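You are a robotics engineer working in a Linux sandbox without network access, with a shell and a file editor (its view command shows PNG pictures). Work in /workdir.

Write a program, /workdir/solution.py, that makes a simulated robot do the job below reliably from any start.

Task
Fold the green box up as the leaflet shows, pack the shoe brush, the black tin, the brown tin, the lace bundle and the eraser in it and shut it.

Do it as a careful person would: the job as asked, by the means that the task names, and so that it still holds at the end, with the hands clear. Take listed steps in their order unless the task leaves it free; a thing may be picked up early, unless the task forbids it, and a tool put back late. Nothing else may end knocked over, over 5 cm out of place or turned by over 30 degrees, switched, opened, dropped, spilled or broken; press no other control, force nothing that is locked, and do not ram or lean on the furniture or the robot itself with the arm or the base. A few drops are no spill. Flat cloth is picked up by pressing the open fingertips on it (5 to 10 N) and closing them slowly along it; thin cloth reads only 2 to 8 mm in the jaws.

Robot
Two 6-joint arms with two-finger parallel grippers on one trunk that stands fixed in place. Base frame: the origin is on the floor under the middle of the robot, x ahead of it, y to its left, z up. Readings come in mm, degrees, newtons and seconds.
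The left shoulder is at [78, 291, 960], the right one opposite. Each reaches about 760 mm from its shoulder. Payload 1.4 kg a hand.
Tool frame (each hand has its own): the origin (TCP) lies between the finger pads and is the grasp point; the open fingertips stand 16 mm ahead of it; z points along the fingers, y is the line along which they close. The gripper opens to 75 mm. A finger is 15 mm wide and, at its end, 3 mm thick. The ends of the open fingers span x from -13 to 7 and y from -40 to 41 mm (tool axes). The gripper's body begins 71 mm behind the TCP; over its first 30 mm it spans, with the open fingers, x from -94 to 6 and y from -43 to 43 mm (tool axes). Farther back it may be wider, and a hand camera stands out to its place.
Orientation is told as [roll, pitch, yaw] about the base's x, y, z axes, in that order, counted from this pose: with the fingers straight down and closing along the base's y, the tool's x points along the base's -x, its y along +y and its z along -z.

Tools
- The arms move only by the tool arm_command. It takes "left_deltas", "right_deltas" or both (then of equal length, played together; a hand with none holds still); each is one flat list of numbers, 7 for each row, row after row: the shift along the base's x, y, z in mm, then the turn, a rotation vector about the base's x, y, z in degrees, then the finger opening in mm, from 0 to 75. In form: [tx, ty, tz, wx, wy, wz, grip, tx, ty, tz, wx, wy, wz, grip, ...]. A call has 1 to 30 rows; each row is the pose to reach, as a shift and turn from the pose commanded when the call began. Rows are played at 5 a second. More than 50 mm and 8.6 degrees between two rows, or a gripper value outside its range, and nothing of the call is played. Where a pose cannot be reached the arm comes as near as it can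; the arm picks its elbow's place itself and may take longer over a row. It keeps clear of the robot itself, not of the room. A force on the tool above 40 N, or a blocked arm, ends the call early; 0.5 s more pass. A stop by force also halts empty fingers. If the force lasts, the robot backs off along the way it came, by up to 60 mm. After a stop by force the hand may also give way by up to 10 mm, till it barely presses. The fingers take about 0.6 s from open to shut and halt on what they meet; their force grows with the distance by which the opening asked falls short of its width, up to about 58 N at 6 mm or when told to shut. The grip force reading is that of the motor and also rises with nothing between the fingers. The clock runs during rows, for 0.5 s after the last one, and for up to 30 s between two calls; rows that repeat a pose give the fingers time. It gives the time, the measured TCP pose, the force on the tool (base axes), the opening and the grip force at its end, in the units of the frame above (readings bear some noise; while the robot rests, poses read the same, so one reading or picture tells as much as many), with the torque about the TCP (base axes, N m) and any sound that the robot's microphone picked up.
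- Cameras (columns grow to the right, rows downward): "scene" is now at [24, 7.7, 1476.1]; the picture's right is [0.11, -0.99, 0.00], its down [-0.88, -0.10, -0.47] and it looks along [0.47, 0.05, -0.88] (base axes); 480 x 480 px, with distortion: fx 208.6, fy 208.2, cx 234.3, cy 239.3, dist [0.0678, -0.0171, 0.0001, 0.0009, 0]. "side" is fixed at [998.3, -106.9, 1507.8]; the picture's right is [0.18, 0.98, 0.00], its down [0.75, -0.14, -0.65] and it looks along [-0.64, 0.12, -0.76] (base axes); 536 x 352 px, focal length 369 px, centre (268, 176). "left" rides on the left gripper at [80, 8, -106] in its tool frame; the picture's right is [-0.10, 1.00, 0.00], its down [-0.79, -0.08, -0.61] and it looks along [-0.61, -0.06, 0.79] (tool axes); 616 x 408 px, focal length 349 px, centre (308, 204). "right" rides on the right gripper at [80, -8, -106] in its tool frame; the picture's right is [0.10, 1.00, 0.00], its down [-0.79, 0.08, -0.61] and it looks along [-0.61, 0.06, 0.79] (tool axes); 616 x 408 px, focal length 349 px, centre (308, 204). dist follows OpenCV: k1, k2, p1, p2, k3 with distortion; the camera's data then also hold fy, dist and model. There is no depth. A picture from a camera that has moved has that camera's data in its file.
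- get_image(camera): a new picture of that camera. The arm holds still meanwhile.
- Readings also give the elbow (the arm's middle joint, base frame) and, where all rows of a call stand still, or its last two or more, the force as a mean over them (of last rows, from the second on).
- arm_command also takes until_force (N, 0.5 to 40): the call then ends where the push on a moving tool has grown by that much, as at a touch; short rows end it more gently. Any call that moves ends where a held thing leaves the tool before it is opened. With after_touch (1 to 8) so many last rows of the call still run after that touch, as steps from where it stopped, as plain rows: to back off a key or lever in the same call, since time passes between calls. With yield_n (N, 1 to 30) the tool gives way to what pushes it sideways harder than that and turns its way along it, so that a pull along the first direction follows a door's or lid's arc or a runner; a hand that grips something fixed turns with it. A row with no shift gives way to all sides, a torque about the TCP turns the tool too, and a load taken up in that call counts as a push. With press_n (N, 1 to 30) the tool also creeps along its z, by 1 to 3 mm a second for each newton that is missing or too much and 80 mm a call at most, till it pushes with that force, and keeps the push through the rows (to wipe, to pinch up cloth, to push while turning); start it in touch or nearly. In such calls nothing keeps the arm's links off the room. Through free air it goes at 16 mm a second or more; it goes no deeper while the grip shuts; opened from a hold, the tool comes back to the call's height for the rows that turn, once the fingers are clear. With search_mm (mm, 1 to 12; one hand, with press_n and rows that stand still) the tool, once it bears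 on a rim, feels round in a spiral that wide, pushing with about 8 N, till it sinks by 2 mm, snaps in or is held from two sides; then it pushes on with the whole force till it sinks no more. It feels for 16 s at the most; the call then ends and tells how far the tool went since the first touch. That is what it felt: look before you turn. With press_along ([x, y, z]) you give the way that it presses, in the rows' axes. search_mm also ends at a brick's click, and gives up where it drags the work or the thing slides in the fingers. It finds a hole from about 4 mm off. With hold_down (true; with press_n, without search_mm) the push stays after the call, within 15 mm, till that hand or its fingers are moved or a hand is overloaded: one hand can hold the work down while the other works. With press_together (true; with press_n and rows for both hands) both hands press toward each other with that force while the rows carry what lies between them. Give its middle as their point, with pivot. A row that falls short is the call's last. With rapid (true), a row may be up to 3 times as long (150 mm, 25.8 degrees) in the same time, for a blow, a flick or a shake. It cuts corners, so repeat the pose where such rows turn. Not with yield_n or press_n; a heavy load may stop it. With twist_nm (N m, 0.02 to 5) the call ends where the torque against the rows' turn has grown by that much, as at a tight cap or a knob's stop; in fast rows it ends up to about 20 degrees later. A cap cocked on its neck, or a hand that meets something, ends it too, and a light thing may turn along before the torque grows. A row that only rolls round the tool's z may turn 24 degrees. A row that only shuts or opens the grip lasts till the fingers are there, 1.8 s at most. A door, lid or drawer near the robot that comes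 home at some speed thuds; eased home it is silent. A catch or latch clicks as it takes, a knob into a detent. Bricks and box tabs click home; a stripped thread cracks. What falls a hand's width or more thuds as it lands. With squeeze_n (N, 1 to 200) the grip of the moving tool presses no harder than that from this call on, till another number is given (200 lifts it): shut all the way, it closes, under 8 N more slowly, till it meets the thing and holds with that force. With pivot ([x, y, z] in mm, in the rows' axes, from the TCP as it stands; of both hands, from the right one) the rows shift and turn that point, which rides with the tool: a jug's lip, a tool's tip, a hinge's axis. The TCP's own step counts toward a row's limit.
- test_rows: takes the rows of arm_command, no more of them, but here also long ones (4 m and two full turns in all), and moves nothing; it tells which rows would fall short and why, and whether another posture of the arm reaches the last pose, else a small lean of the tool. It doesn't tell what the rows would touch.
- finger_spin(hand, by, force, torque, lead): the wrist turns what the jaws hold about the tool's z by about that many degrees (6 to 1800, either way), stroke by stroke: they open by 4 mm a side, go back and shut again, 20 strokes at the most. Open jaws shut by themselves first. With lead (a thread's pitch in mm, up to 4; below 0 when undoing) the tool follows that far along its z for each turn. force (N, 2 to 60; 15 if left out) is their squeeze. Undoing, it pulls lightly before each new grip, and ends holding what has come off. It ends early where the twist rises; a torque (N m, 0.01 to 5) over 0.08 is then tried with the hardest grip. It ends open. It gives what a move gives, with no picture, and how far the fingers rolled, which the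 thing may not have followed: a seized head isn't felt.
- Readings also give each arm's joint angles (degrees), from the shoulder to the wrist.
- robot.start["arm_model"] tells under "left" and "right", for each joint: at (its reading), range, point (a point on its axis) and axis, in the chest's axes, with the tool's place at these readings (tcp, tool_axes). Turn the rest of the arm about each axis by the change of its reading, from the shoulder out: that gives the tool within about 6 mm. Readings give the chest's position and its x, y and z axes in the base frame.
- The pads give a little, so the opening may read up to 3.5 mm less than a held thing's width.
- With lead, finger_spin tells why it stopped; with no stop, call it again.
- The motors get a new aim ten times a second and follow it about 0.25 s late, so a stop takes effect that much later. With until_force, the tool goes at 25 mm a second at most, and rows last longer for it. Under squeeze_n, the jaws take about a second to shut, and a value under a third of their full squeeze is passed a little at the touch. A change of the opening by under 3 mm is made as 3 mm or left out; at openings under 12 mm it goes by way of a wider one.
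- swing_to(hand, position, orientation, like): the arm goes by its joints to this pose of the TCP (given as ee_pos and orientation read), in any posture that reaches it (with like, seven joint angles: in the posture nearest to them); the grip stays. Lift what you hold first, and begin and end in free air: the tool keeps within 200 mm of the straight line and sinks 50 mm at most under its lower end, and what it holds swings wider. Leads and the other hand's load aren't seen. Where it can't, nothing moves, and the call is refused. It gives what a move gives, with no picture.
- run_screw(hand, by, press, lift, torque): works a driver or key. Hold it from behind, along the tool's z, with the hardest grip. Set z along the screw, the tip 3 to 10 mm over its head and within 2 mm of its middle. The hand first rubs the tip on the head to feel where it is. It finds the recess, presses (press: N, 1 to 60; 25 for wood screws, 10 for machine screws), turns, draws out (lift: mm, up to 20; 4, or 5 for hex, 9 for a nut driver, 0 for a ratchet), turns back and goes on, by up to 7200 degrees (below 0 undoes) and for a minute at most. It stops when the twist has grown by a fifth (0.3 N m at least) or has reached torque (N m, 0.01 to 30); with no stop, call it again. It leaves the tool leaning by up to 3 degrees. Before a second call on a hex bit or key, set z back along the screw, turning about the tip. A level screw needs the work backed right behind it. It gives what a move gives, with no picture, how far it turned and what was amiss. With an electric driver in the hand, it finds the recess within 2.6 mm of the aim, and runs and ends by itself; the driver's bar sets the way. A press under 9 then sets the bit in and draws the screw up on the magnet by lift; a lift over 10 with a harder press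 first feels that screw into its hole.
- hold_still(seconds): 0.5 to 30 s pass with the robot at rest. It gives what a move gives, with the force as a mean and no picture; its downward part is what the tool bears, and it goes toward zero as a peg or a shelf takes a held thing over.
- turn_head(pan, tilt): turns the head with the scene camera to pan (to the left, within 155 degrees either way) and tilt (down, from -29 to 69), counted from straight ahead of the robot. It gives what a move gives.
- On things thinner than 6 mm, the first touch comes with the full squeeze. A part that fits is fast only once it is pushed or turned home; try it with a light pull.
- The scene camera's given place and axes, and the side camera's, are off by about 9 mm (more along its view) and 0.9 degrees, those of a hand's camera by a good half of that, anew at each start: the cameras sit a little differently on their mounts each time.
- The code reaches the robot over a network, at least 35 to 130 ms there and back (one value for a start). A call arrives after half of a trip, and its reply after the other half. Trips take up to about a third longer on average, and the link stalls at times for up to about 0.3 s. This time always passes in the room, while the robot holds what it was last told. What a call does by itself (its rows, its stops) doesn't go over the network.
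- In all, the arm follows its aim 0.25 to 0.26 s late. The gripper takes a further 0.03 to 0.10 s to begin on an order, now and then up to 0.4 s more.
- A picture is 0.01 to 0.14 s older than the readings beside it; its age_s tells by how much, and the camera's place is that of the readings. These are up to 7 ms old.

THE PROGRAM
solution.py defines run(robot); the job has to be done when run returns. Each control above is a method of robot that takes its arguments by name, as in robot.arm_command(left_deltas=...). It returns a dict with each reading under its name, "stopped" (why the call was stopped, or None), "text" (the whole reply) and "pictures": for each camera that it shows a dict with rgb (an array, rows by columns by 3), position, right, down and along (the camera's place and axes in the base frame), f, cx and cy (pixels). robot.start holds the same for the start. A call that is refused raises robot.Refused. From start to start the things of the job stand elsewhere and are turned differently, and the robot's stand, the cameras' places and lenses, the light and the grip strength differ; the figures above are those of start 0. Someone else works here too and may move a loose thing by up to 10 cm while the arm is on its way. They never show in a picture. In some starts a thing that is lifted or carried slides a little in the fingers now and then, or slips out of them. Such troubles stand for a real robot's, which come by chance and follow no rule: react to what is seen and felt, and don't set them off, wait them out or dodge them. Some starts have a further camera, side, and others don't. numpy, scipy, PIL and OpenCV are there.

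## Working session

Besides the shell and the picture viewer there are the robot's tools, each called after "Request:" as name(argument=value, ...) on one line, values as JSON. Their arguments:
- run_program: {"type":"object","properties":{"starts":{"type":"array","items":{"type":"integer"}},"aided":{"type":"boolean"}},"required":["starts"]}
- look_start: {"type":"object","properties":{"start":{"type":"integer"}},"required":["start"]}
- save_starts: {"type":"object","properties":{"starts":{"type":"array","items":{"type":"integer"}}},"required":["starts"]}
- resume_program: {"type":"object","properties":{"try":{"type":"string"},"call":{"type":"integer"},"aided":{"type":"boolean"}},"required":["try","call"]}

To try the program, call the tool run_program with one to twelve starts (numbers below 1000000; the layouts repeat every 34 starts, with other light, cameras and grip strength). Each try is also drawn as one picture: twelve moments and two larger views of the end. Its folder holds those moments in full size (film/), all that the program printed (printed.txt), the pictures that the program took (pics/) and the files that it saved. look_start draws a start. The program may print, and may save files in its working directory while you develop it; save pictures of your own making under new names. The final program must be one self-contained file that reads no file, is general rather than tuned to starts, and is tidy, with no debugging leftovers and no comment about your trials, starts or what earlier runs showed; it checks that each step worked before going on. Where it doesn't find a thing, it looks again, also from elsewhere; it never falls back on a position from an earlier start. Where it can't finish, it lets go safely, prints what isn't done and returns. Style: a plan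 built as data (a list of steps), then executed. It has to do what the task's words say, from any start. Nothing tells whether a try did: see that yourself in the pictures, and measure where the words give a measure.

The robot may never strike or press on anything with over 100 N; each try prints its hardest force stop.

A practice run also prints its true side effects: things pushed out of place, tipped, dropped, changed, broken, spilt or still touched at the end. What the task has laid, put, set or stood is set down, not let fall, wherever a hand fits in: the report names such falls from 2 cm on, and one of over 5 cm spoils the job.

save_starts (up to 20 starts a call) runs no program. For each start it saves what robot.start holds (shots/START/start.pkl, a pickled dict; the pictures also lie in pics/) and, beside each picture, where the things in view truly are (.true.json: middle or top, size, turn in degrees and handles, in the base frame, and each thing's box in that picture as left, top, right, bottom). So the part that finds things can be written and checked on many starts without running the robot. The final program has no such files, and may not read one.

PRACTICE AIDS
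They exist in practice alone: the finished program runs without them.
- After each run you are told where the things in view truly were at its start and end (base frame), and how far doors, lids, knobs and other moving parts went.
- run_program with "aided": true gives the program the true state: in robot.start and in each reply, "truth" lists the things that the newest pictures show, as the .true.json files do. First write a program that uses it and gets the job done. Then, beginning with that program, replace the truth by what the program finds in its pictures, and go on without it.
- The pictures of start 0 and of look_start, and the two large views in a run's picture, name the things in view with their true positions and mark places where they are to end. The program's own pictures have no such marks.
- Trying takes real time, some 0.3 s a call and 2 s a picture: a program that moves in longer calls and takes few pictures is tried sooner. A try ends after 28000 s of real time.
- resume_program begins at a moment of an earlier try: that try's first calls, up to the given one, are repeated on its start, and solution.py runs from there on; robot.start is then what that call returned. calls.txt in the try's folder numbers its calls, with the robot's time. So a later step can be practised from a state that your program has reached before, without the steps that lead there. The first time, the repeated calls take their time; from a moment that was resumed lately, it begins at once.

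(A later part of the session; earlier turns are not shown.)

```bash
cd /workdir; cat src/f_watching.py src/g_folding.py
```

```text
# ---------------------------------------------------------------- looking

PALM = np.array(list(itertools.product((-94, 6), (-45, 45), (-69, -100))), float)
# What stands around the work, from corner to corner in the table's axes: cloths, socks, shelf board, lasts and post.
SURROUNDINGS = np.array([[(-1200, 400, 0), (-745, 680, 52)], [(-240, 395, 0), (85, 660, 10)], [(25, -800, 220), (450, 200, 295)],
                         [(105, -800, 295), (450, 0, 380)], [(20, 160, -100), (65, 215, 900)]], float)


def shown(hand, a, points):
    """The share of these points that a hand's camera would show in each posture, past its fingers and the beam."""
    eyes, axes = hand.camera(a, hand.errors)
    local = (points - eyes[:, None]) @ axes
    right, down = np.moveaxis(local[..., :2] / np.maximum(local[..., 2:], 1), -1, 0)
    framed = (abs(right) < .82) & (down > -.55) & (down < np.where(abs(right) < .2, .25, -.08))
    return (framed & (distances(np.linspace(points, eyes[:, None], 7), [BEAM]).min(0) > 0)).mean(1)


class Watcher(Body):
    """Finds out where things are, and how the arms and cameras are off."""

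    def __init__(self, robot):
        super().__init__(robot)
        self.head = np.zeros(3), np.eye(3)   # how the scene camera truly sits on its mount
        self.random = np.random.default_rng(0)
        self.goods, self.board = {}, None    # each of the goods with its place and yaw; the board as a block
        self.woods = {name: [wood_samples(data["rgb"])] for name, data in robot.start["pictures"].items()}

    def picture(self, name):
        data = self.robot.get_image(camera=name)["pictures"][name]
        (eye, axes), balls = camera_pose(data), {hand.name: hand.balls(hand.actual(), hand.opening) for hand in self.hands}
        self.woods[name] = (self.woods[name] + [wood_samples(data["rgb"])])[:8]
        white = np.median(np.concatenate(self.woods[name] + [np.full((1, 3), 4.9, np.float32)]), 0)
        if name == "scene":
            picture = Picture(data, eye + axes @ self.head[0], axes @ self.head[1], white, np.concatenate(list(balls.values())))
            picture.given, picture.doubt = (eye, axes), np.repeat([1.5, .1], 3)
            return picture
        hand = getattr(self, name)
        R = axes @ hand.mount[1].T
        hand.read = hand.angles(eye - R @ hand.mount[0], R)
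        (eye, axes), (p, R) = hand.camera(hand.read, hand.errors), hand.pose(hand.read + hand.misreading(hand.read))
        balls[name][:HAND] = eye - 999 * axes[:, 2]
        parts = [p + points @ R.T for points in (*np.split(fingers(hand.opening), 2), PALM)]
        picture = Picture(data, eye, axes, white, np.concatenate(list(balls.values())), parts)
        picture.read = hand.read
        return picture

    def views(self, hand, targets, distances, margin):
        """The postures, clear of everything, in which a hand's camera looks at one of these points."""
        sight = PRESSES @ hand.mount[1] @ unit([0, -.25, 1])
        offsets = -apply(PRESSES, hand.mount[0]) - np.array(distances)[:, None, None] * sight
        p = (np.array(targets)[:, None, None] + offsets).reshape(-1, 3)
        turn = np.arange(len(p)) % len(PRESSES)
        a, other = hand.solve(p, PRESSES[turn]), self.other(hand)
        a = a[(hand.room(a) > 10) & (sight[turn, 2] < -.55)]
        return a[self.clearance(hand, a, 75., self.box.blocks(), other.balls(other.actual(), other.opening)[None]) > margin]

    def stand_back(self):
        self.travel({hand: (np.r_[azimuth, hand.parked[1:]], 75) for hand, azimuth in zip(self.hands, (45, -25))})

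    def find_box(self):
        """Find the flat blank and what stands around it, with the head turned if need be."""
        self.stand_back()
        pan, tilt = self.robot.start["head pan, tilt"]
        for turn in (0, 20, -20, 45):
            if turn:
                self.robot.turn_head(pan=pan + turn, tilt=tilt)
            picture = self.picture("scene")
            if box := find_blank(picture):
                self.box = fit(place_roughly(box, [picture], step=4), [picture], freedom(20, 5), (4, 4, 3, 3, 2, 2))[0]
                return picture
        raise Trouble("the blank is nowhere to be seen")

    def note_furniture(self, picture):
        rating, corner, axes = find_table(picture, self.box.origin)
        foot, turn = find_leaflet(picture, corner, axes)
        leaning_back = turn @ rot(-27 * X)
        self.table, self.head_place = (corner, axes), picture.eye
        self.room = [BEAM, (foot + leaning_back @ [0, 58, 148], leaning_back, np.array([212, 60, 150.]))]
        self.room += [(corner + axes @ (low + high) / 2, axes, (high - low) / 2) for low, high in SURROUNDINGS]
        self.furniture = self.room

    def inland(self, points):
        """How far points lie within the table's near edge and its right end."""
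        corner, axes = self.table
        along, back, _ = np.moveaxis((points - corner) @ axes, -1, 0)
        return np.minimum(np.minimum(back, -along), np.minimum(along + 1000, 715 - back))

    def study(self, hand, count=9):
        """Pictures of the blank from postures that differ as much as possible, each located on the blank."""
        box = self.box
        a = self.views(hand, box.place([(u, v, 0) for u in (-90, 0, 90) for v in (-130, 0, 130)]), (280, 340, 400), 55)
        share = shown(hand, a, box.place(MARKS[MARK_CUT][::8]))
        a = a[share >= np.median(share)]
        chosen = [hand.target]
        while len(chosen) <= count:
            chosen.append(a[cdist(a * [1, 1, 1, .8, .8, .6], np.array(chosen) * [1, 1, 1, .8, .8, .6]).min(1).argmax()])
        pictures, chosen = [], chosen[1:]
        while chosen:
            goal = chosen.pop(cdist(chosen, [hand.target]).argmin())
            with contextlib.suppress(Trouble):
                self.travel({hand: (goal, 75)})
                picture = self.picture(hand.name)
                if locate(picture, box) > .6:
                    pictures.append(picture)
        self.stand_back()
        return pictures

    def get_ready(self):
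        """Find the blank and the furniture, and measure the arms and the cameras on the blank."""
        for _ in range(3):
            scene = self.find_box()
            self.note_furniture(scene)
            views = {hand: self.study(hand) for hand in self.hands}
            before, scene = self.box, self.find_box()
            if norm(self.box.where - before.where) < 5 and min(map(len, views.values())) > 4:
                self.box, misfit = calibrate(views, before)
                locate(scene, self.box)
                eye, axes = scene.given
                self.head = (scene.eye - eye) @ axes, axes.T @ scene.axes
                self.note_furniture(scene)
                return self.find_board()
        raise Trouble("the arms could not be measured on the blank")

    def lookout(self, hand, points, variety=0.):
        """Bring a hand to a near posture from which its camera shows most of these points."""
        middle = points.mean(0)
        a = self.views(hand, [middle], (300, 370, 440), 45)
        aside = norm(cross(hand.chain(a)[0] - middle, unit(self.head_place - middle)))
        costs = abs((a - hand.target) * [1, 1, 1, .8, .7, .6]).max(1, initial=0) / 100 + .7 * ramp(aside, 200, 80)
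        costs += variety * self.random.normal(size=len(a)) - 2.5 * shown(hand, a, points)
        for goal in a[costs.argsort()[:3]]:
            with contextlib.suppress(Trouble):
                return self.travel({hand: (goal, 75)}, parking=False)

    def see(self, loose=(), step=32):
        """Fit the box to a picture from each camera; gives the share of its edges that were found."""
        pictures = [self.picture(name) for name in ("scene", "left", "right")]
        self.box, share = fit(place_roughly(self.box, pictures, loose, step), pictures, freedom(6, 2, 1, loose))
        return share

    def look(self, loose=()):
        """Find out where the box is and how these panels stand; from elsewhere, if it is not seen well."""
        for variety in (0, .3, .6):
            points = np.concatenate([self.box.rim()[::5]] + [self.box.on(name, PANELS[name][3]) for name in loose])
            for hand in self.hands:
                self.lookout(hand, points, variety)
            if self.see(loose, 64 if variety else 32) > .4:
                return
            loose = list(PANELS)[1:] if variety else loose

    def glance(self):
        """With the hands at the box, make sure that it is still where it was."""
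        before = self.box
        self.see()
        if norm((self.box.where - before.where) * [1, 1, 3]) > 14:
            raise Trouble("the box has been moved")

    def support(self, point):
        """The height of what lies under a point: the table, the board or the box's base."""
        blocks = self.box.blocks()[:1] + [self.board] * bool(self.board)
        return max([TABLE] + [middle[2] + half[2] for middle, axes, half in blocks if (abs((point - middle) @ axes) < half)[:2].all()])

    def spot(self, picture, name, near, size, least=.4):
        """Note where one of the goods lies, if a picture shows it around a point."""
        rating, place, yaw = find_good(picture, name, near, size, lambda points: self.inland(points) > 5)
        ray = place + GOODS[name][3] * Z - picture.eye
        if rating > least:
            self.goods[name] = place + ray * (self.support(place) - place[2]) / ray[2], yaw
        return rating > least

    def find_goods(self, names):
        """Look for goods all over the table, and then with a hand's camera at one likely place after another."""
        (corner, axes), scene = self.table, self.picture("scene")
        hints = [find_good(scene, name, corner + axes @ [-400, 250, 5], 520, lambda points: self.inland(points) > 5)[1] for name in names]
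        places = [np.median(hints, 0), self.box.origin] + [corner + axes @ [along, 200, 5] for along in (-170, -400, -700)]
        for variety, middle, hand in itertools.product((0, .5), places, (self.right, self.left)):
            self.lookout(hand, grid(middle, 110, 55).reshape(-1, 3), variety)
            picture = self.picture(hand.name)
            names = [name for name in names if not (self.spot(picture, name, middle, 190) and
                     picture.at(picture.clear, picture.pixels(outline(name, *self.goods[name]))).min() > .5)]
            if not names:
                return
        for name in names:
            self.goods.pop(name, None)
        raise Trouble(f"the {names[0]} is nowhere to be seen")

    def find_board(self):
        """The board lies under the goods, and the brush lies across it."""
        self.find_goods(list(GOODS))
        middle, axes = np.mean([place for place, _ in self.goods.values()], 0), yawed(self.goods["shoe brush"][1])
        self.board = np.r_[middle[:2], TABLE + 4.5], axes, np.array([96, 151, 4.5])
        self.furniture = self.room + [self.board] + [as_block(name, *where, 5) for name, where in self.goods.items()]
        self.goods = {}
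# ---------------------------------------------------------------- folding with two hands

def pressing(box, hold, force=(0, 0, 0), height=0):
    """The waypoint at which shut fingers press on a spot of the box, or hover over it."""
    spot, turn = hold
    return way(box.place(spot) + height * Z, PRESSES[turn], 0, force, PRESS_TIPS[turn])


def resistance(box, name, angle):
    """The moment with which a crease, at rest as in this box, resists being bent to an angle."""
    _, out, _, outline = PANELS[name]
    rest = max(box.folds[name], 0)
    before = rest / .55 + 9
    yielding = np.interp(max(angle, before), [0, 20, 50, 65, 100, 130], [0, 1.7, 1.8, 1.6, 1.15, .95]) / 1000
    return np.ptp(outline @ cross(out, Z)) * yielding * np.clip((angle - rest) / (before - rest), 0, 1)


def folding_force(box, name, point, moment):
    """The least force at a point that has this moment about a crease."""
    origin, axis = box.crease(name)
    sweep = cross(axis, point - origin)
    return 1000 * moment * sweep / dot(sweep, sweep)


def meeting(box, name, p, R, points, heading):
    """The fingertip comes toward p along a heading: where it first touches the panel, and with which of its points."""
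    axes, origin = box.frames[name]
    outline = PANELS[name][3]
    start = p + (points - points[points[:, 2] > 15.9].mean(0)) @ R.T
    sides = np.array([outline.min(0) - CARD / 2 * Z, outline.max(0) + CARD / 2 * Z])
    crossings = (sides[:, None] - (start - origin) @ axes) / (heading @ axes + 1e-9)
    enter, leave = crossings.min(0).max(1), crossings.max(0).min(1)
    enter[enter > leave] = np.inf
    if enter.min() == np.inf:
        raise Trouble(f"the fingers would miss the {name}")
    first = enter < enter.min() + .4
    return start[first].mean(0) + enter.min() * heading, points[first].mean(0)


def stroke(function):
    """The moves that a function makes can be told apart, and worked out anew for the box as it is seen later."""
    def make(box, *arguments):
        move = function(box, *arguments)
        move.name = repr([function.__name__] + [a for a in arguments if not isinstance(a, list)])
        move.arguments, move.anew = arguments, lambda box: make(box, *arguments)
        return move
    return make


class Move:
    """One way to do a stroke: waypoints for a hand in named parts, the box at each, and the panels it may touch."""

    def __init__(self, touches, cost=0.):
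        self.touches, self.cost = touches, cost
        self.ways, self.boxes, self.parts, self.tips = [], [], {}, {}
        self.held, self.helpers = 999, []   # the other hand holds the box for so many waypoints, and may help after them

    def add(self, part, box, p, R, grip, force=(0, 0, 0), tip=TIP, moment=(0, 0, 0)):
        self.ways.append(way(p, R, grip, force, tip, moment))
        self.boxes.append(box)
        self.parts.setdefault(part, []).append(self.ways[-1])
        self.tips[part] = tip

    def kept(self):
        """The waypoints that matter for planning: those that lie apart, and the one with the greatest force."""
        p, R, _, wrench = (np.array(part) for part in zip(*self.ways))
        marks, kept = np.c_[p, 120 * R[:, :, 0], 120 * R[:, :, 2], 5 * wrench[:, :3]], [0]
        while (far := cdist(marks, marks[kept]).min(1)).max() > 22:
            kept.append(far.argmax())
        return np.array(sorted({*kept, norm(wrench[:, :3]).argmax()}))

    def keys(self):
        return *(np.array(part)[self.kept] for part in zip(*self.ways)), [self.boxes[i] for i in self.kept]

    def fit(self):
        """How much room the box leaves to the hand."""
        room = []
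        for p, R, grip, _, box in zip(*self.keys):
            raised = [block for block in box.blocks(self.touches) if block[0][2] > TABLE + 5] + [BEAM]
            room += [gaps(hand_balls(p, R, grip), box.blocks() + [TABLETOP])[FINGERS:].min() + 8,
                     5 * distances(p + fingers(grip)[::3] @ R.T, raised[:-1] or [COLUMN]).min()]
        return min(room)

    def swept(self, hand):
        return hand.balls(hand.solve(*self.keys[:2]), self.keys[2])

    def elsewhere(self, places):
        """The key waypoints if the box stood at each of these places (x, y, yaw), or at one for each waypoint."""
        (p, R, grip, wrench, _), box = self.keys, self.boxes[0]
        places = places.reshape(len(places), -1, 3)
        turn = yawed(places[..., 2] - box.yaw)
        return (apply(turn, p - box.origin) + places * [1, 1, 0] + TABLE * Z, turn @ R, grip,
                np.concatenate([apply(turn, wrench[:, :3]), apply(turn, wrench[:, 3:])], -1))


class Folder(Watcher):
    """Chooses which hand works and how the other one holds the box down, and brings both there."""

    def __init__(self, robot):
        super().__init__(robot)
        self.hold, self.tried = None, collections.Counter()

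    def rate(self, hand, move, places):
        """How much room a move leaves to a hand's arm, in mm, with the box at each place; and the arm's postures."""
        p, R, grip, wrench = move.elsewhere(places)
        a = hand.solve(p, R)
        free = 3 * hand.room(a).min(1) - 999 * (abs(np.diff(a, axis=1)).max((1, 2)) > 100)
        good, free = free > 3, np.minimum(free, 0)
        if good.any():
            aim, balls = hand.aim(a[good], hand.torques(a[good], wrench[good])), hand.balls(a[good], grip)
            free[good] = np.min([3 * hand.room(a[good]), 3 * hand.room(aim), 3 * hand.slack(a[good], aim) + 8,
                                 gaps(balls, self.furniture).min(-1) - 5, tucked(balls) - 15,
                                 (balls[..., 2] - RADII)[..., HAND:].min(-1) - TABLE - 10,
                                 gaps(hand.balls(aim, grip) - hand.errors[6:9], [BEAM]).min(-1) + 5], (0, 2))
        return np.minimum(free, min(move.fit, 30) if free.max() > 0 else 0) - move.cost, a

    def holds(self, hand, spots, force, boxes):
        """The ways to press with shut fingers on one of these spots of the box, wherever these boxes stand."""
        which, turn = np.divmod(np.arange(len(spots) * len(PRESSES)), len(PRESSES))
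        free, swept = np.full(len(which), 30.), np.zeros((len(which), 0, len(RADII), 3))
        for _, group in itertools.groupby(boxes, lambda box: (box.x, box.y, box.yaw)):
            group = list(group)
            raised = [b for box in group for b in box.blocks() if b[0][2] > TABLE + 4] + [BEAM]
            R, lever = PRESSES[turn], apply(PRESSES, PRESS_TIPS)[turn]
            p = group[0].place(spots)[which] - lever
            a = hand.solve(p, R)
            free = np.min([free, 3 * hand.room(a), 3 * hand.room(hand.solve(p + 30 * Z, R)), self.inland(p + lever)], 0)
            which, turn, free, swept, a, lever = (part[free > 8] for part in (which, turn, free, swept, a, lever))
            aim, plain = (hand.aim(a, hand.torques(a, np.c_[np.tile(f, (len(a), 1)), cross(lever / 1000, f)]))
                          for f in (force, force * Z))
            balls, aimed = hand.balls(a, 0.), hand.balls(aim, 0.) - hand.errors[6:9]
            free = np.min([free, gaps(balls, self.furniture).min(-1) - 5, gaps(aimed, [BEAM]).min(-1) + 5,
                           3 * hand.room(aim), 3 * hand.slack(a, np.array([aim, plain])).min(0), gaps(balls, raised)[:, 4:].min(-1) + 8,
                           gaps(balls, [TABLETOP])[:, FINGERS:].min(-1)], 0)
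            swept = np.concatenate([swept, np.stack([balls, aimed, hand.balls(plain, 0.)], 1)], 1)
            which, turn, free, swept, a = (part[free > 3] for part in (which, turn, free, swept, a))
        return free - .01 * abs(a - hand.target).max(1, initial=0), swept, np.array(spots, float)[which], turn

    def helper(self, hand, move, place, known):
        """The best move, with its score, by which the other hand helps while a hand stays at the end of its own move."""
        other, places = self.other(hand), np.array([place], float)
        if (other, "helpers") not in known:
            rated = [(self.rate(other, helper, places), helper) for helper in move.helpers]
            known[other, "helpers"] = [(score, other.balls(a[[0, -1]], 0.), helper) for ((score,), (a,)), helper in rated if score > 0]
        p, R, grip, _ = move.elsewhere(places)
        busy = hand.balls(hand.solve(p[0, -3:], R[0, -3:]), grip[-3:])
        return max(((min(score, between(balls, busy).min() - 12 - helper.cost), helper) for score, balls, helper in known[other, "helpers"]),
                   key=lambda pair: pair[0], default=(0, None))

    def choose(self, moves, place, spots=None, press=0, hands=None):
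        """With the box at a place: the best score, its hand and move, and with spots the other hand's hold."""
        places = np.array([place], float)
        rated = [(.6 ** self.tried[move.name], *self.rate(hand, move, places), hand, move) for move in moves for hand in hands or self.hands]
        best, known, weighed = (0, None, None, None), {}, collections.Counter()
        for trust, (score,), (a,), hand, move in sorted(rated, key=lambda r: -r[0] * r[1][0]):
            if trust * score > best[0] + 1 and move.helpers:
                score = min(score, self.helper(hand, move, place, known)[0])
            if trust * score <= best[0] + 1 or weighed[hand] > 14:
                continue
            weighed[hand] += 1
            p, _, grip, wrench = move.elsewhere(places)
            boxes = [Box(*(b.where + place - move.boxes[0].where), b.folds) for b in move.keys[4]]
            swept, hold = hand.balls(a, grip), None
            score = min(score, min(gaps(b, box.blocks())[-12:].min() for b, box in zip(swept, boxes)) - 5 - move.cost)
            if spots is not None:
                held = sum(move.kept < move.held)
                p, wrench, grip, a, swept, boxes = p[0, :held], wrench[0, :held], grip[:held], a[:held], swept[:held], boxes[:held]
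                other, forces = self.other(hand), wrench[:, :3] * [1, 1, 0]
                if other not in known:
                    known[other] = self.holds(other, spots, -press * Z - .7 * forces[norm(forces).argmax()], boxes[::-2])
                room, balls, spot, turn = known[other]
                twist = abs(cross((p - boxes[0].place(spot)[:, None]) / 1000, forces)[..., 2] + wrench[:, 5]).max(1)
                scores = np.minimum(np.minimum(room, 75 - 100 * twist) - move.cost, score + .001 * room)
                good = scores > best[0]
                if not good.any():
                    continue
                aimed = hand.balls(hand.aim(a, hand.torques(a, wrench)), grip)
                for k, these in enumerate((swept, aimed, aimed)):
                    good = scores > best[0]
                    scores[good] = np.minimum(scores[good], between(balls[good, k], these) - 10 - move.cost)
                score, hold = scores.max(), (spot[scores.argmax()], turn[scores.argmax()])
            if trust * score > best[0]:
                best = trust * score, hand, move, hold
        return best

    def space(self, boxes, places):
        """How far the box in these shapes stays from everything else, and within the table, at each place."""
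        box = boxes[0]
        free = distances(box.carried(np.concatenate([b.rim() for b in boxes]), places), self.furniture + [COLUMN]).min(1)
        return np.minimum(free, self.inland(box.carried(box.on("base", [(0, 0, 0)]), places)[:, 0]) - 70)

    def places(self, middle, size, count):
        """Places around a middle to which the box can be slid in a straight line."""
        box, here, found = self.box, self.box.where, [middle[None]]
        least = min(self.space([box], here[None])[0] - 1, 6)
        while len(found) < count / 10 and sum(map(len, found)) < count:
            places = middle + self.random.uniform(-size, size, (1000, 3)) * [1, 1.2, .55]
            for share, needed in ((1, 7), (.5, least), (.25, least), (.75, least)):
                places = places[self.space([box], here + share * (places - here)) > needed]
            found.append(places)
        return np.concatenate(found)[:count]

    def survey(self, moves, spots=None, press=0):
        """The best score with its place, among those to which the box can be slid."""
        here, found = self.box.where, []
        wide = self.places(here, 190, 400)
        for hand in self.hands:
            best = -99, here
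            for size, trials in ((None, 14), (40, 8), (15, 5)):
                places = self.places(best[1], size, 100) if size else wide
                effort = norm((places - here) * [1, 1, 3]) / 60
                bounds = np.max([self.rate(hand, move, places)[0] for move in moves], 0)
                bounds = np.minimum(bounds, 3 * self.space(moves[0].boxes[::6], places)) - effort
                for _ in range(trials):
                    i = bounds.argmax()
                    if bounds[i] < best[0] + 2:
                        break
                    score = min(self.choose(moves, places[i], spots, press, [hand])[0] - effort[i], bounds[i])
                    best = max(best, (score, places[i]), key=lambda pair: pair[0])
                    bounds -= np.exp(-(norm((places - places[i]) * [1, 1, 3]) / (size or 70) * 2) ** 2) * (bounds[i] - score + 1)
                if best[0] > 17:
                    break
            found.append(best)
        return max(found, key=lambda pair: pair[0])

    def aside(self, hand, swept, boxes):
        """A near posture for an idle hand, out of the way of the other arm's postures and of the box in these shapes."""
        noise = self.random.normal(size=(300, 6)) * self.random.uniform(size=(300, 1)) * [45, 25, 25, 20, 15, 0]
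        goals = np.r_[[hand.target], hand.target + noise[:150], hand.parked + noise[150:]]
        goals = goals[hand.room(goals) > 5]
        free = self.clearance(hand, goals, hand.grip, [block for box in boxes for block in box.blocks()], swept)
        if free.max() < 12:
            raise Trouble(f"the {hand.name} hand cannot make way")
        return goals[(2 * np.minimum(free, 40) - abs(goals - hand.target).max(1) / 3).argmax()], hand.grip

    def begin(self, hand, move, hold, press=0):
        """Bring a hand to a move's first waypoint, and press the box down with the other one; gives the move as it is now."""
        if hand is None:
            raise Trouble("the hands find no room to work")
        other = self.other(hand)
        self.tried[move.name] += 1
        goal = other.posture(pressing(self.box, hold, height=30)) if hold else self.aside(other, move.swept(hand), move.keys[4])
        self.travel({other: goal, hand: hand.posture(move.ways[0])})
        self.glance()
        if hold:
            self.hold = other, hold, press
            self.press({other: hold}, press)
        return hand, move.anew(self.box)

    def press(self, holds, force):
        self.move({hand: [pressing(self.box, hold, height=5)] for hand, hold in holds.items()}, step=12)
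        self.move({hand: [pressing(self.box, hold, -f * Z) for f in (3, force)] for hand, hold in holds.items()}, step=3)

    def lift_off(self, holds):
        self.move({hand: [pressing(self.box, hold, height=h) for h in (0, 30)] for hand, hold in holds.items()}, step=12)

    def work(self, hand, waypoints, step=8, shift=0, rest=1):
        """Move a hand while the one that holds the box pushes back against it."""
        rows = hand.line([(p + shift, *more) for p, *more in waypoints], step)
        tracks = {hand: rows + rows[-1:] * rest}
        if self.hold:
            other, hold, press = self.hold
            tracks[other] = [(other.target, 0, pressing(self.box, hold, -press * Z - wrench[:3] * [.7, .7, 0])[3])
                             for _, _, wrench in tracks[hand]]
        self.play(tracks)

    def unhold(self):
        if self.hold:
            (hand, hold, _), self.hold = self.hold, None
            self.lift_off({hand: hold})

    def slide(self, x, y, yaw):
        """Slide the box over the table with a fingertip of each hand."""
        box = self.box
        change = np.array([x - box.x, y - box.y, wrap(yaw - box.yaw)])
        count = int(max(norm(change[:2]) / 10, abs(change[2]) / 3)) + 2
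        boxes = [Box(*([box.x, box.y, box.yaw] + change * t), box.folds) for t in np.linspace(0, 1, count)]
        spots = [(u, v, CARD) for u in (-60, 60) for v in (-55, 60)]
        spots += [(u, v, CARD) for u in (-60, 60) for v, name in ((-175, "front"), (120, "back"), (180, "back"), (250, "back"))
                  if box.folds[name] < 2]
        (room, balls, spot, turn), (room2, balls2, spot2, turn2) = (
            self.holds(hand, spots, -10 * Z + 4 * unit(change * [1, 1, 0]), [boxes[0], boxes[count // 2], boxes[-1]])
            for hand in self.hands)
        best = 3, None
        for i in np.random.default_rng(0).permutation(len(room))[:60 if len(room2) else 0]:
            apart = np.min([between(balls2[:, k], balls[i, k]) for k in range(9)], 0)
            scores = np.minimum(np.minimum(room2, apart - 10), room[i]) * np.minimum(norm(spot2 - spot[i]) / 320, 1) ** 2
            if scores.max() > best[0]:
                best = scores.max(), {self.left: (spot[i], turn[i]), self.right: (spot2[scores.argmax()], turn2[scores.argmax()])}
        holds = best[1]
        if not holds:
            raise Trouble("the hands cannot slide the box there")
        self.travel({hand: hand.posture(pressing(box, hold, height=30)) for hand, hold in holds.items()})
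        self.glance()
        self.press(holds, 10)
        drags = {hand: 5 * unit(boxes[-1].place(hold[0]) - boxes[-2].place(hold[0])) for hand, hold in holds.items()}
        self.move({hand: [pressing(b, hold, -10 * Z + 5 * unit(b.place(hold[0]) - a.place(hold[0])))
                          for a, b in zip(boxes, boxes[1:])] for hand, hold in holds.items()}, step=12, rest=2)
        self.box = boxes[-1]
        for _ in range(4):
            lags = {hand: (self.box.place(spot) - hand.at(PRESS_TIPS[turn])) * [1, 1, 0] for hand, (spot, turn) in holds.items()}
            if max(map(norm, lags.values())) < 4:
                break
            drags = {hand: drags[hand] + unit(lag) * min(.2 * norm(lag), 2) for hand, lag in lags.items()}
            self.move({hand: [pressing(self.box, hold, drags[hand] - 10 * Z)] for hand, hold in holds.items()}, rest=2)
        self.lift_off(holds)
```

```bash
cd /workdir; cat src/h_strokes.py src/i_packing.py
```

```text
# ---------------------------------------------------------------- the strokes


def settled(angle):
    """The angle to which a crease springs back after it was held at this one."""
    return np.interp(angle, [0, 13, 15.5, 20, 42, 64, 95, 146, 180], [0, .5, 1.4, 4.5, 18.5, 33, 55, 86.7, 107])


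def morph(a, b, step):
    """The shapes on the way from one box to another."""
    most = max(abs(b.folds[name] - a.folds[name]) for name in PANELS)
    return [a.folded({name: a.folds[name] + (b.folds[name] - a.folds[name]) * t for name in PANELS})
            for t in spread(0, 1, step / most)]


def bent(box, name, angle, load, squeeze):
    """The box with a panel pushed to an angle at the far edge; the creases on the way to that edge give a little."""
    give = min(angle - box.folds[name], 20) * load
    give *= .5 + .0045 * squeeze * min(give, 15)
    more = {"front": {"top": 1, "inner": .9}}.get(name, {})
    return box.folded({name: angle, **{other: box.folds[other] + share * give for other, share in more.items()}})


@stroke
def lifting(box, name, leaf, spot, flip, skew, lean, stages):
    """A finger's pad pushes the edge of a flat panel and lifts it by friction.

    Each stage bends the crease farther, lets it spring back and so leaves the finger more room under the edge.
    """
    out, spot, grip = PANELS[leaf][1], np.array([*spot, -CARD / 2]), 50
    outward = box.R @ out
    R = attitude(-Z * cos(8) - outward * sin(8), flip * cross(Z, outward) * cos(skew) - outward * sin(skew))
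    R = R @ rot(-lean * Y)
    side = np.sign(dot(R[:, 1], outward))
    pad = (RIM + grip / 2 * Y) * [1, side, 1]
    end = np.array([6.5 * np.sign(lean or skew), side * grip / 2, 16])
    move = Move(family(name) + ["base"], .3 * skew + .3 * abs(lean))
    move.add("near", box, box.on(leaf, spot) + 9 * outward + 35 * Z, R, grip, tip=end)
    stages = [(top, squeeze) for top, squeeze in stages[:-1] if settled(top) + 2 > box.folds[name]] + [stages[-1]]
    for stage, (top, squeeze) in enumerate(stages):
        edge = box.on(leaf, spot)
        depth = np.clip(edge[2] - TABLE, 0, 12)
        down = -3 * Z * (depth < 12)
        for shift, force in ((9 * outward + 6 * Z, 0 * Z), (8 * outward + 2 * Z, 0 * Z), (7 * outward, down / 3),
                             (7 * outward, down), (0 * Z, down - squeeze * outward)):
            move.add(f"meet {stage}", box, edge - depth * Z + shift, R, grip, force, end)

        def push(part, angle, load):
            now = bent(box, name, angle, load, squeeze)
            axes, p = now.frames[leaf][0], now.on(leaf, spot)
            tip = end - depth * Z
            if axes[2, 2] < 0:
                p, tip = meeting(now, leaf, now.on(leaf, spot - depth * out), R, pad, axes[:, 2])
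            force = folding_force(now, name, p, load * resistance(box, name, angle))
            origin, axis = now.crease(name)
            force -= squeeze * np.interp(angle, [25, 65], [1, 0]) * unit(p - origin - dot(p - origin, axis) * axis)
            move.add(part, now, p, R, grip, force, tip)

        for angle in spread(box.folds[name], top, top / 12 + 3):
            push(f"lift {stage}", angle, 1)
        rest = settled(top)
        for angle in spread(top, rest + 3.5 - 23 * (top > 100), top / 8 + 2)[1:]:
            push(f"ease {stage}", angle, max((angle - rest) / (top - rest), 0) * .8)
        box = box.folded({name: rest})
        p, R, grip, _ = move.ways[-1]
        move.add(f"ease {stage}", move.boxes[-1], p, R, grip, tip=0 * Z)
        move.add(f"ease {stage}", box, p + 10 * outward, R, grip, tip=0 * Z)
    move.add("away", box, p + 15 * outward + 40 * Z, R, grip, tip=0 * Z)
    return move


STANCES = [(0, 0), (12, 0), (24, 0), (0, 20), (15, 20), (0, -18)]   # the skew and the lean of a lifting finger


def side_moves(box, name):
    return [lifting(box, name, name, (PANELS[name][1][0] * 154.4, v), flip, *stance, ((19, 10), (45, 7.5), (153, 5)))
            for v in (-70, -35, 0, 35, 70) for flip in (1, -1) for stance in STANCES]


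def front_moves(box):
    return [lifting(box, "front", "inner", (u, -203.3), flip, *stance, ((13.5, 9.5), (42, 4), (88, 3)))
            for u in (-85, -25, 25, 85) for flip in (1, -1) for stance in STANCES if stance[0] < 20]


@stroke
def pinching(box, name, spot, heading, flip, top, steady, brushes=()):
    """The fingers pinch a panel at a spot, pointing along a heading in its plane, and turn it about its crease.

    Meanwhile the other creases stand as in `steady`, and the fingers may brush some other panels.
    """
    heading, spot = np.array([cos(heading), sin(heading), 0]), np.array([*spot, 0])
    relative = attitude(heading, flip * cross(Z, heading))
    move = Move([name, *brushes], max(146 - top, 0) / 5)

    def add(part, now, grip, load=0., back=0):
        p, moment = now.on(name, spot - back * heading), load * resistance(box, name, now.folds[name])
        move.add(part, now, p, now.frames[name][0] @ relative, grip, tip=8 * Z, moment=moment * now.crease(name)[1])

    add("near", box, 30, back=45)
    add("meet", box, 30)
    add("shut", box, 0)
    folded, rest = box.folded({**steady, name: top}), box.folded({name: settled(top)})
    for now in morph(box, folded, 8):
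        add("fold", now, 0, 1)
    for now in morph(folded, rest, 10)[1:]:
        add("ease", now, 0, .8 * (now.folds[name] - settled(top)) / (top - settled(top)))
    add("open", move.boxes[-1], 20)
    add("away", move.boxes[-1], 20, back=45)
    return move


def ear_moves(box, name):
    """Where the wrist cannot roll all the way, an ear is folded in two strokes."""
    side, out = PANELS[name][:2]
    s, e = PANELS[side][1][0], out[1]
    return [pinching(box, name, (s * 143, e * 132), atan2(e * sin(slant), -s * cos(slant)), flip, top, {side: 87})
            for slant in (0, -15, 15) for flip in (1, -1) for top in (146, 120, 95) if top > box.folds[name] / .595 + 20]


@stroke
def rolling(box, u, flip, slant, helpers):
    """The back and then the tip of one finger roll the front wall's flap over the ears; both fingers pinch it home."""
    inward, along = box.R @ Y, box.R @ X
    R = attitude(-Z * cos(slant) + along * sin(slant), flip * along)
    side, spot = np.sign(dot(R[:, 1], inward)), np.array([u, -190, -CARD / 2])
    move = Move(family("front") + ["base", "left front ear", "right front ear"], abs(slant) / 10)
    rest, move.helpers = [box.folds[name] for name in ("front", "top", "inner")], helpers
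    shapes = np.array([rest, [90, rest[1] + 10, rest[2] + 8], [90, 45, 15], [90, 75, 15], [90, 90, 30], [90, 90, 60], [90, 90, 88]])

    def push(part, stage, load=1, off=0, up=0):
        front, top, inner = (np.interp(stage, range(len(shapes)), column) for column in shapes.T)
        now = box.folded(dict(front=front, top=top, inner=inner))
        normal, spot_now = now.frames["inner"][0][:, 2], now.on("inner", spot)
        grip = 58 if stage < 4 else dot(spot_now - box.origin, inward) + np.interp(stage, [4, 4.5], [99, 93])
        p, tip = meeting(now, "inner", spot_now, R, (RIM + grip / 2 * Y) * [1, side, 1], normal)
        force = load * normal * np.interp(stage, [0, 1, 1.3, 2, 6], [0, 2.7, 5, 7, 7.5])
        force[:2] *= np.interp(stage, [4, 4.5], [1, 0])
        move.add(part, now, p - off * inward + up * Z, R, grip, force, tip)

    push("near", 0, 0, 12, 40)
    push("push", 0, 0, 12)
    for stage in spread(0, 4, .25):
        push("push", stage)
    for stage in spread(4, 6, .25)[1:]:
        push("roll", stage)
    now = move.boxes[-1]
    for part, grip, height in (("pinch", 0, 17), ("open", 25, 17), ("away", 25, 80)):
        move.add(part, now, box.place((u, -88, height)), R, grip)
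    return move


def roll_moves(box):
    helpers = ridge_moves(box.folded(dict(front=90, top=90, inner=88)))
    return [rolling(box, u, flip, slant, helpers) for u in (-65, -35, 35, 65) for flip in (1, -1) for slant in (-20, 0, 20) if -flip * u < 50]


@stroke
def ridging(box, u, lean, flip, twist):
    """Shut fingers press the ridge of the rolled front wall down, so that its tabs drop into their slots."""
    R = box.R @ attitude(-Z * cos(lean) + X * sin(lean), flip * Y * cos(twist) + X * sin(twist))
    move = Move(family("front") + ["left front ear", "right front ear"], abs(twist) / 5 + abs(lean) / 10)
    for part, height, force in (("near", 28, 0), ("press", 4, 0), ("press", 0, 4), ("press", 0, 24), ("harder", 0, 29),
                                ("away", 0, 0), ("away", 30, 0)):
        move.add(part, box, box.place((u, -87, 56 + height)), R, 0, -force * Z, lowest(R, fingers(0)))
    return move


def ridge_moves(box):
    return [ridging(box, u, lean, flip, twist) for u in (-80, -50, 50, 80) for lean in (-10, 0, 12, 25) * np.sign([-u])
            for flip in (1, -1) for twist in (-30, 0, 30)]


@stroke
def carrying(box, course, wall, along, slant, flip):
    """The fingers pinch a wall from above and lead the box along a course of places and folds."""
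    boxes = [Box(*(where + (box.where - course[0][0]) * share), {**box.folds, **folds})
             for (where, folds), share in zip(course, np.linspace(1, 0, len(course)))]
    out, distance = PANELS[wall][1:3]
    heading = -out * cos(slant) + cross(Z, out) * sin(slant)
    spot = out * (distance + 21) + cross(Z, out) * along + 3.5 * Z * (wall == "front")
    relative = attitude(heading, flip * cross(Z, heading))
    touches = family(wall) + ["base", "left front ear", "right front ear"] if wall == "front" else [wall]
    move = Move(touches, 8 * (wall == "front"))

    def add(part, now, grip, back=0):
        tipped = np.clip(now.folds["base"] / 20, 0, 1) * (now.folds["base"] + 1 > now.folds["back"])
        moment = tipped * resistance(boxes[0], "back", now.folds["back"])
        p = now.on(wall, spot - back * heading) + 2 * Z * (part == "carry")
        move.add(part, now, p, now.frames[wall][0] @ relative, grip, -2.5 * moment * Z, TIP, -moment * now.R[:, 0])

    add("near", boxes[0], 30, 55)
    add("meet", boxes[0], 30)
    add("shut", boxes[0], 0)
    for box in boxes:
        add("carry", box, 0)
    top = np.argmax([box.folds["base"] for box in boxes])
    move.parts["there"], move.parts["back"] = move.parts["carry"][:top + 1], move.parts["carry"][top:]
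    add("open", boxes[-1], 30)
    add("away", boxes[-1], 30, 55)
    return move


def carry_moves(box, course, slants=(-30, -15, 0, 15, 30), spots=(-40, 0, 40)):
    return [carrying(box, course, wall, along, slant, flip) for wall in ("left", "right", "front") if box.folds[wall] > 70
            for along in spots for slant in slants for flip in (1, -1)]


def tipping(box, top=80):
    """The folds with which the tray is tipped onto its back wall (progress 0 to 1) and set down again (1 to 2)."""
    rest = settled(.87 * top) - 3
    up = [((a / top) ** 1.3, {"base": a, "back": max(a, box.folds["back"])}) for a in spread(0, top, 10)]
    down = [(1 + max(1 - a / rest, 0), {"base": a, "back": max(a, rest)})
            for a in np.r_[spread(top, rest, 15)[1:], spread(rest, 0, 8)[1:]]]
    progress, folds = zip(*up, *down)
    return np.array(progress), folds


@stroke
def swinging(box, leaf, spot, flip, slant, lean, end):
    """The pad of an open finger pushes the lid up and over by its far edge, and lets it spring back."""
    R = box.R @ rot(lean * X) @ attitude(-Z * cos(slant) + X * sin(slant), flip * X)
    side, spot, backward = np.sign(dot(R[:, 1], box.R[:, 1])), np.array([*spot, -CARD / 2]), box.R[:, 1]
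    move = Move(family("back") + ["base"], abs(slant) / 10 + (60 - end) / 4)

    def push(part, back, lid, load=0., shift=0):
        now = box.folded(dict(back=back, lid=lid))
        p, tip = now.on(leaf, spot), np.array([0, side * 37.5, -4])
        if back + lid > 90 + lean:
            p, tip = now.on(leaf, spot - 20 * Y), tip + 20 * Z
        move.add(part, now, p + shift, R, 75, folding_force(now, "lid", p, load * .3), tip)

    back, lid = box.folds["back"], box.folds["lid"]
    push("near", back, lid, shift=12 * backward - 45 * R[:, 2])
    push("push", back, lid, shift=12 * backward)
    for t in np.linspace(0, 1, 9):
        push("push", back + (90 - back) * t, lid + 13 * t, .8 * t ** .5)
    for angle in spread(lid + 13, end, 8)[1:]:
        push("push", 90, angle, 1)
    for t in np.linspace(0, 1, 9)[1:]:
        push("ease", 90 - 45 * t, end + (settled(end) - 3 - end) * t, .8 * (1 - t))
    push("away", 45, settled(end) - 3, shift=20 * backward)
    push("away", 45, settled(end) - 3, shift=20 * backward + 45 * Z)
    return move


def swing_moves(box):
    return [swinging(box, "tuck", (u, 362), flip, slant, lean, end) for u in (-60, 0, 60) for flip in (1, -1)
            for slant in (-20, 0, 20) for lean in (-20, 0) for end in (60, 40)]


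def wing_moves(box, name):
    """Near the end of the fold only slanted fingers have room between the wing and the lid."""
    s = PANELS[name][1][0]
    return [pinching(box, name, (s * 136, 289), -90 - s * slant, flip, top, {**steady, "tuck": -25 * (top > 140)}, ["tuck", "lid"])
            for top, flip, slants in ((162, -s, (8, 20, 35, 60)), (162, s, (24, 40, 60)), (100, -s, (0, 30, 50)), (100, s, (0, 20)))
            for slant in slants for steady in ({}, {"back": 65}, {"back": 85}) if top > box.folds[name] / .595 + 20]


def tuck_moves(box):
    return [pinching(box, "tuck", (side * u, 345), side * slant - 90, flip, top, steady) for flip in (1, -1) for side in (1, -1)
            for u, slant in ((-40, 40), (0, 40), (0, 15), (40, 20)) for top in (146, 130, 116) for steady in ({}, {"back": 24})]


@stroke
def shutting(box, u, flip, slant, lean):
    """One finger pushes the lid over and down while the other one hooks the tuck in behind the front wall."""
    move = Move(family("back") + ["base"], abs(slant) / 10)
    backward = box.R[:, 1]

    def push(part, back, lid, tuck=None, force=None, shift=0, tilt=None):
        now = box.folded(dict(back=back, lid=lid, tuck=tuck or box.folds["tuck"]))
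        tilt = np.interp(back + lid, [60, 150], [lean, 24]) if tilt is None else tilt
        R = box.R @ rot(tilt * X) @ attitude(-Z * cos(slant) + X * sin(slant), flip * X)
        side, grip = np.sign(dot(R[:, 1], backward)), move.ways[-1][2] if move.ways else 75
        p, depth = now.on("lid", (u, 317.5, -CARD / 2)), 42
        if back + lid > 90 + tilt:
            p, depth = now.on("lid", (u, 317.5 - 42, -CARD / 2)), 0
        if tuck:
            normal = now.frames["tuck"][0][:, 2]
            grip = min(dot(p - now.on("tuck", (u, 340, -CARD / 2)), normal) / dot(side * R[:, 1], normal), 75)
        force = folding_force(now, "lid", p, .27) if force is None else force
        move.add(part, now, p + shift, R, grip, force, np.array([0, side * grip / 2, 16 - depth]))

    back, lid = box.folds["back"], box.folds["lid"]
    push("near", back, lid, None, 0 * Z, 16 * backward + 75 * (Z * cos(lean) - backward * sin(lean)))
    push("over", back, lid, None, 0 * Z, 16 * backward)
    for t in np.linspace(0, 1, 9):
        push("over", back + (90 - back) * t, lid + 18 * t)
    for angle in spread(lid + 18, 58, 6)[1:]:
        push("over", 90, angle)
    move.held = len(move.ways)
    push("hook", 90, 64)
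    for angle, tuck in ((68, 85), (71, 95), (74, 102)):
        push("hook", 90, angle, tuck)
    push("enter", 90, 77, 104, -4 * Z)
    push("enter", 90, 79, 104, -7 * Z)
    push("down", 90, 79, None, -5 * Z, tilt=14)
    for angle, tilt in ((82, 5), (86, -5), (90, -12)):
        push("down", 90, angle, None, -5 * Z, tilt=tilt)
    push("press", 90, 90, None, -14 * Z, tilt=-12)
    push("away", 90, 90, None, 0 * Z, tilt=-12)
    push("away", 90, 90, None, 0 * Z, 50 * Z, -12)
    return move


def shut_moves(box):
    return [shutting(box, u, flip, slant, lean) for u in (-50, 0, 50) for flip in (1, -1) for slant in (0, -15, 15) for lean in (-30, -10)]
# ---------------------------------------------------------------- packing

DOWN = attitude(-Z, -X)
GRIP = np.array([-2, 0, 8.])   # the point of the tool that lies in the middle of a held thing
SQUEEZE = 20
# Where the goods go in the tray (u, v, yaw); they leave room for the fingers, the lid's wings and its tuck.
ARRANGEMENTS = [dict(zip(GOODS, np.array(slots) * [side, 1, 1])) for side in (1, -1) for slots in (
    [(-28, -36, 0), (-57, 33, 0), (6, 33, 0), (64, 35, 90), (60, -36, 0)],
    [(-28, -36, 0), (-57, 33, 0), (6, 33, 0), (64, -22, 90), (60, 52, 0)])]
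Grips = collections.namedtuple("Grips", "score width offset lean tilt R middle height")


class Packer(Folder):
    """Puts the goods into the tray."""

    arrangement = ARRANGEMENTS[0]

    def grips(self, hand, name, place, yaw, spare, blocks):
        """The ways for a hand to hold one of the goods that lies at a place, with the fingers opened by so much more."""
        length, width, height, _ = GOODS[name]
        turns = range(0, 360, 15 if length == width else 90 if length < 60 else 180)
        offsets = [0] + [side * share * (length - 40) for side in (-1, 1) for share in (.25, .5) if length > 60]
        tilts = (0,) if length == width else (0, -7, 7, -14, 14)
        turn, offset, lean, tilt = np.array(list(itertools.product(turns, offsets, range(-14, 50, 7), tilts)), float).T
        R = yawed(yaw + turn) @ rot(tilt[:, None] * X) @ rot(-lean[:, None] * Y) @ DOWN
        held = np.where(turn % 180, length, width)
        opening = np.minimum(held + spare, 75)
        points = (fingers(0)[::4] + np.sign(fingers(9)[::4] * Y) * opening[:, None, None] / 2 - GRIP) @ R.swapaxes(1, 2)
        over, middle = 2.5 - points[..., 2].min(1), place + offset[:, None] * yawed(yaw + turn)[..., 0]
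        points += (middle + over[:, None] * Z)[:, None]
        p = middle + over[:, None] * Z - R @ GRIP
        a = hand.solve(np.array([p, p + 90 * Z, p + 15 * Z - 55 * R[..., 2]]), R)
        score = np.minimum(np.minimum(3 * hand.room(a).min(0), 30), 3 * (height - 6 - (opening + held) / 2 * sin(abs(tilt))))
        good = score > 0
        balls = hand.balls(a[:, good], opening[good])
        score[good] = np.min([score[good], gaps(balls, self.room).min((0, 2)) - 5, tucked(balls).min(0) - 15,
                              gaps(balls, blocks + [self.board, TABLETOP])[..., FINGERS:].min((0, 2)),
                              4 * distances(points[good], blocks).min(-1) - 4], 0)
        score -= abs(tilt) / 3 + abs(offset) / 8 + abs(lean - 10) / 12
        return Grips(*(part[score > 0] for part in (score, held, offset, lean, tilt, R, middle, over)))

    def around(self, box, goods, name):
        """The walls of the tray and the other goods, as obstacles."""
        return box.blocks(["base"]) + [as_block(other, *where) for other, where in goods.items() if other != name]

    def picks(self, name):
        return {hand: self.grips(hand, name, *self.goods[name], 18, self.around(self.box, self.goods, name)) for hand in self.hands}

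    def transfer(self, name, picks, box, slot, goods):
        """The best way to bring one of the goods to a slot: score, hand, width held, and the waypoints there and here."""
        best = 0, None
        for hand, here in picks.items():
            there = self.grips(hand, name, box.place((*slot[:2], CARD)), box.yaw + slot[2], 9, self.around(box, goods, name))
            if len(here.score) and len(there.score):
                width, offset, lean, tilt = (abs(a[:, None] - b) for a, b in zip(here[1:5], there[1:5]))
                scores = np.minimum(here.score[:, None], there.score) + (here.score[:, None] + there.score) / 20
                scores -= 99 * (width + offset) + (lean * GOODS[name][0] / 300) ** 2 / 2 + (tilt / 4) ** 2
                i, j = np.unravel_index(scores.argmax(), scores.shape)
                if scores[i, j] > best[0]:
                    best = scores[i, j], (hand, here.width[i], *((grips.middle[k] + here.height[i] * Z, grips.R[k])
                                                                 for grips, k in ((here, i), (there, j))))
        return best

    def rate_arrangement(self, slots, picks, box):
        """The least room that the hands have while they pack the goods in this way."""
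        goods, least = dict(self.goods), 99
        for name in picks:
            least = min(least, self.transfer(name, picks[name], box, slots[name], goods)[0])
            goods[name] = box.place((*slots[name][:2], CARD)), box.yaw + slots[name][2]
            if least <= 0:
                break
        return least

    def packed(self, name):
        """Whether one of the goods lies in the tray, clear of where the wings and the tuck come down."""
        if name not in self.goods:
            return False
        u, v, _ = ((outline(name, *self.goods[name]) - self.box.origin) @ self.box.R).T
        return abs(u).max() < 93 and v.min() > -68 and v.max() < 92

    def inspect(self, hand, name, size):
        """Note where a hand's camera shows the goods; one of them has to be near its last place."""
        picture = self.picture(hand.name)
        for other, (place, yaw) in list(self.goods.items()):
            if other != name and picture.at(picture.clear, picture.pixels(outline(other, place, yaw))).min() > .5:
                self.spot(picture, other, place, 20, .5)
        place, _ = self.goods.pop(name)
        if not self.spot(picture, name, place, size, .25):
            raise Trouble(f"the {name} is not where it should be")

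    def fetch(self, name, slot):
        """Bring a hand over one of the goods, look at it from there and choose how to move it."""
        for _ in range(3):
            plan = self.transfer(name, self.picks(name), self.box, slot, self.goods)[1]
            if not plan:
                raise Trouble(f"the hands find no room to pack the {name}")
            hand, _, (p, R), (q, Q) = plan
            over = hand.posture(way(p + 15 * Z - 55 * R[:, 2], R, 75, tip=GRIP))
            swept = hand.balls(np.linspace(over[0], hand.posture(way(q + 60 * Z, Q, 75, tip=GRIP))[0], 8), 75.)
            other = self.other(hand)
            self.travel({other: self.aside(other, swept, [self.box]), hand: over}, self.around(self.box, self.goods, None))
            before = outline(name, *self.goods[name])
            self.inspect(hand, name, 125)
            if cdist(before, outline(name, *self.goods[name])).min(1).max() < 15:
                return self.transfer(name, {hand: self.picks(name)[hand]}, self.box, slot, self.goods)[1] or plan
        raise Trouble(f"the {name} does not lie still")

    def set_down(self, hand, p, R, width, blocks):
        """Bring a held thing over a place, set it down with a light push and let go of it."""
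        self.travel({hand: hand.posture(way(p + 90 * Z, R, 0, tip=GRIP))}, blocks, parking=False)
        self.move({hand: [way(p + 25 * Z, R, 0, tip=GRIP)]}, 16, rest=0)
        self.move({hand: [way(p + 2 * Z, R, 0, tip=GRIP), way(p, R, 0, -3 * Z, GRIP)]}, 7, rest=2)
        self.carrying = False
        self.grasp(hand, min(width + 9, 75))
        self.move({hand: [way(p + height * Z, R, hand.grip, tip=GRIP) for height in (3, 90)]}, 16)

    def put(self, name):
        slot = self.arrangement[name]
        hand, width, (p, R), target = self.fetch(name, slot)
        opening = min(width + 18, 75)
        self.move({hand: [way(p + 25 * Z, R, opening, tip=GRIP), way(p, R, opening, tip=GRIP)]}, 9, rest=2)
        self.grasp(hand, 0, squeeze_n=SQUEEZE)
        blocks = [(middle, axes, half + 12) for middle, axes, half in self.around(self.box, self.goods, name)]
        del self.goods[name]
        if abs(hand.opening - width + 1.5) > 6:
            raise Trouble(f"the fingers did not get hold of the {name}")
        self.carrying = True
        try:
            self.move({hand: [way(p + 90 * Z, R, 0, tip=GRIP)]}, 16)
            self.set_down(hand, *target, width, blocks)
        except Trouble:
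            if self.carrying and hand.opening > width / 2:
                self.set_down(hand, p, R, width, blocks)
            raise
        self.goods[name] = self.box.place((*slot[:2], CARD)), self.box.yaw + slot[2]
        self.grasp(hand, 75)
        self.inspect(hand, name, 60)
```

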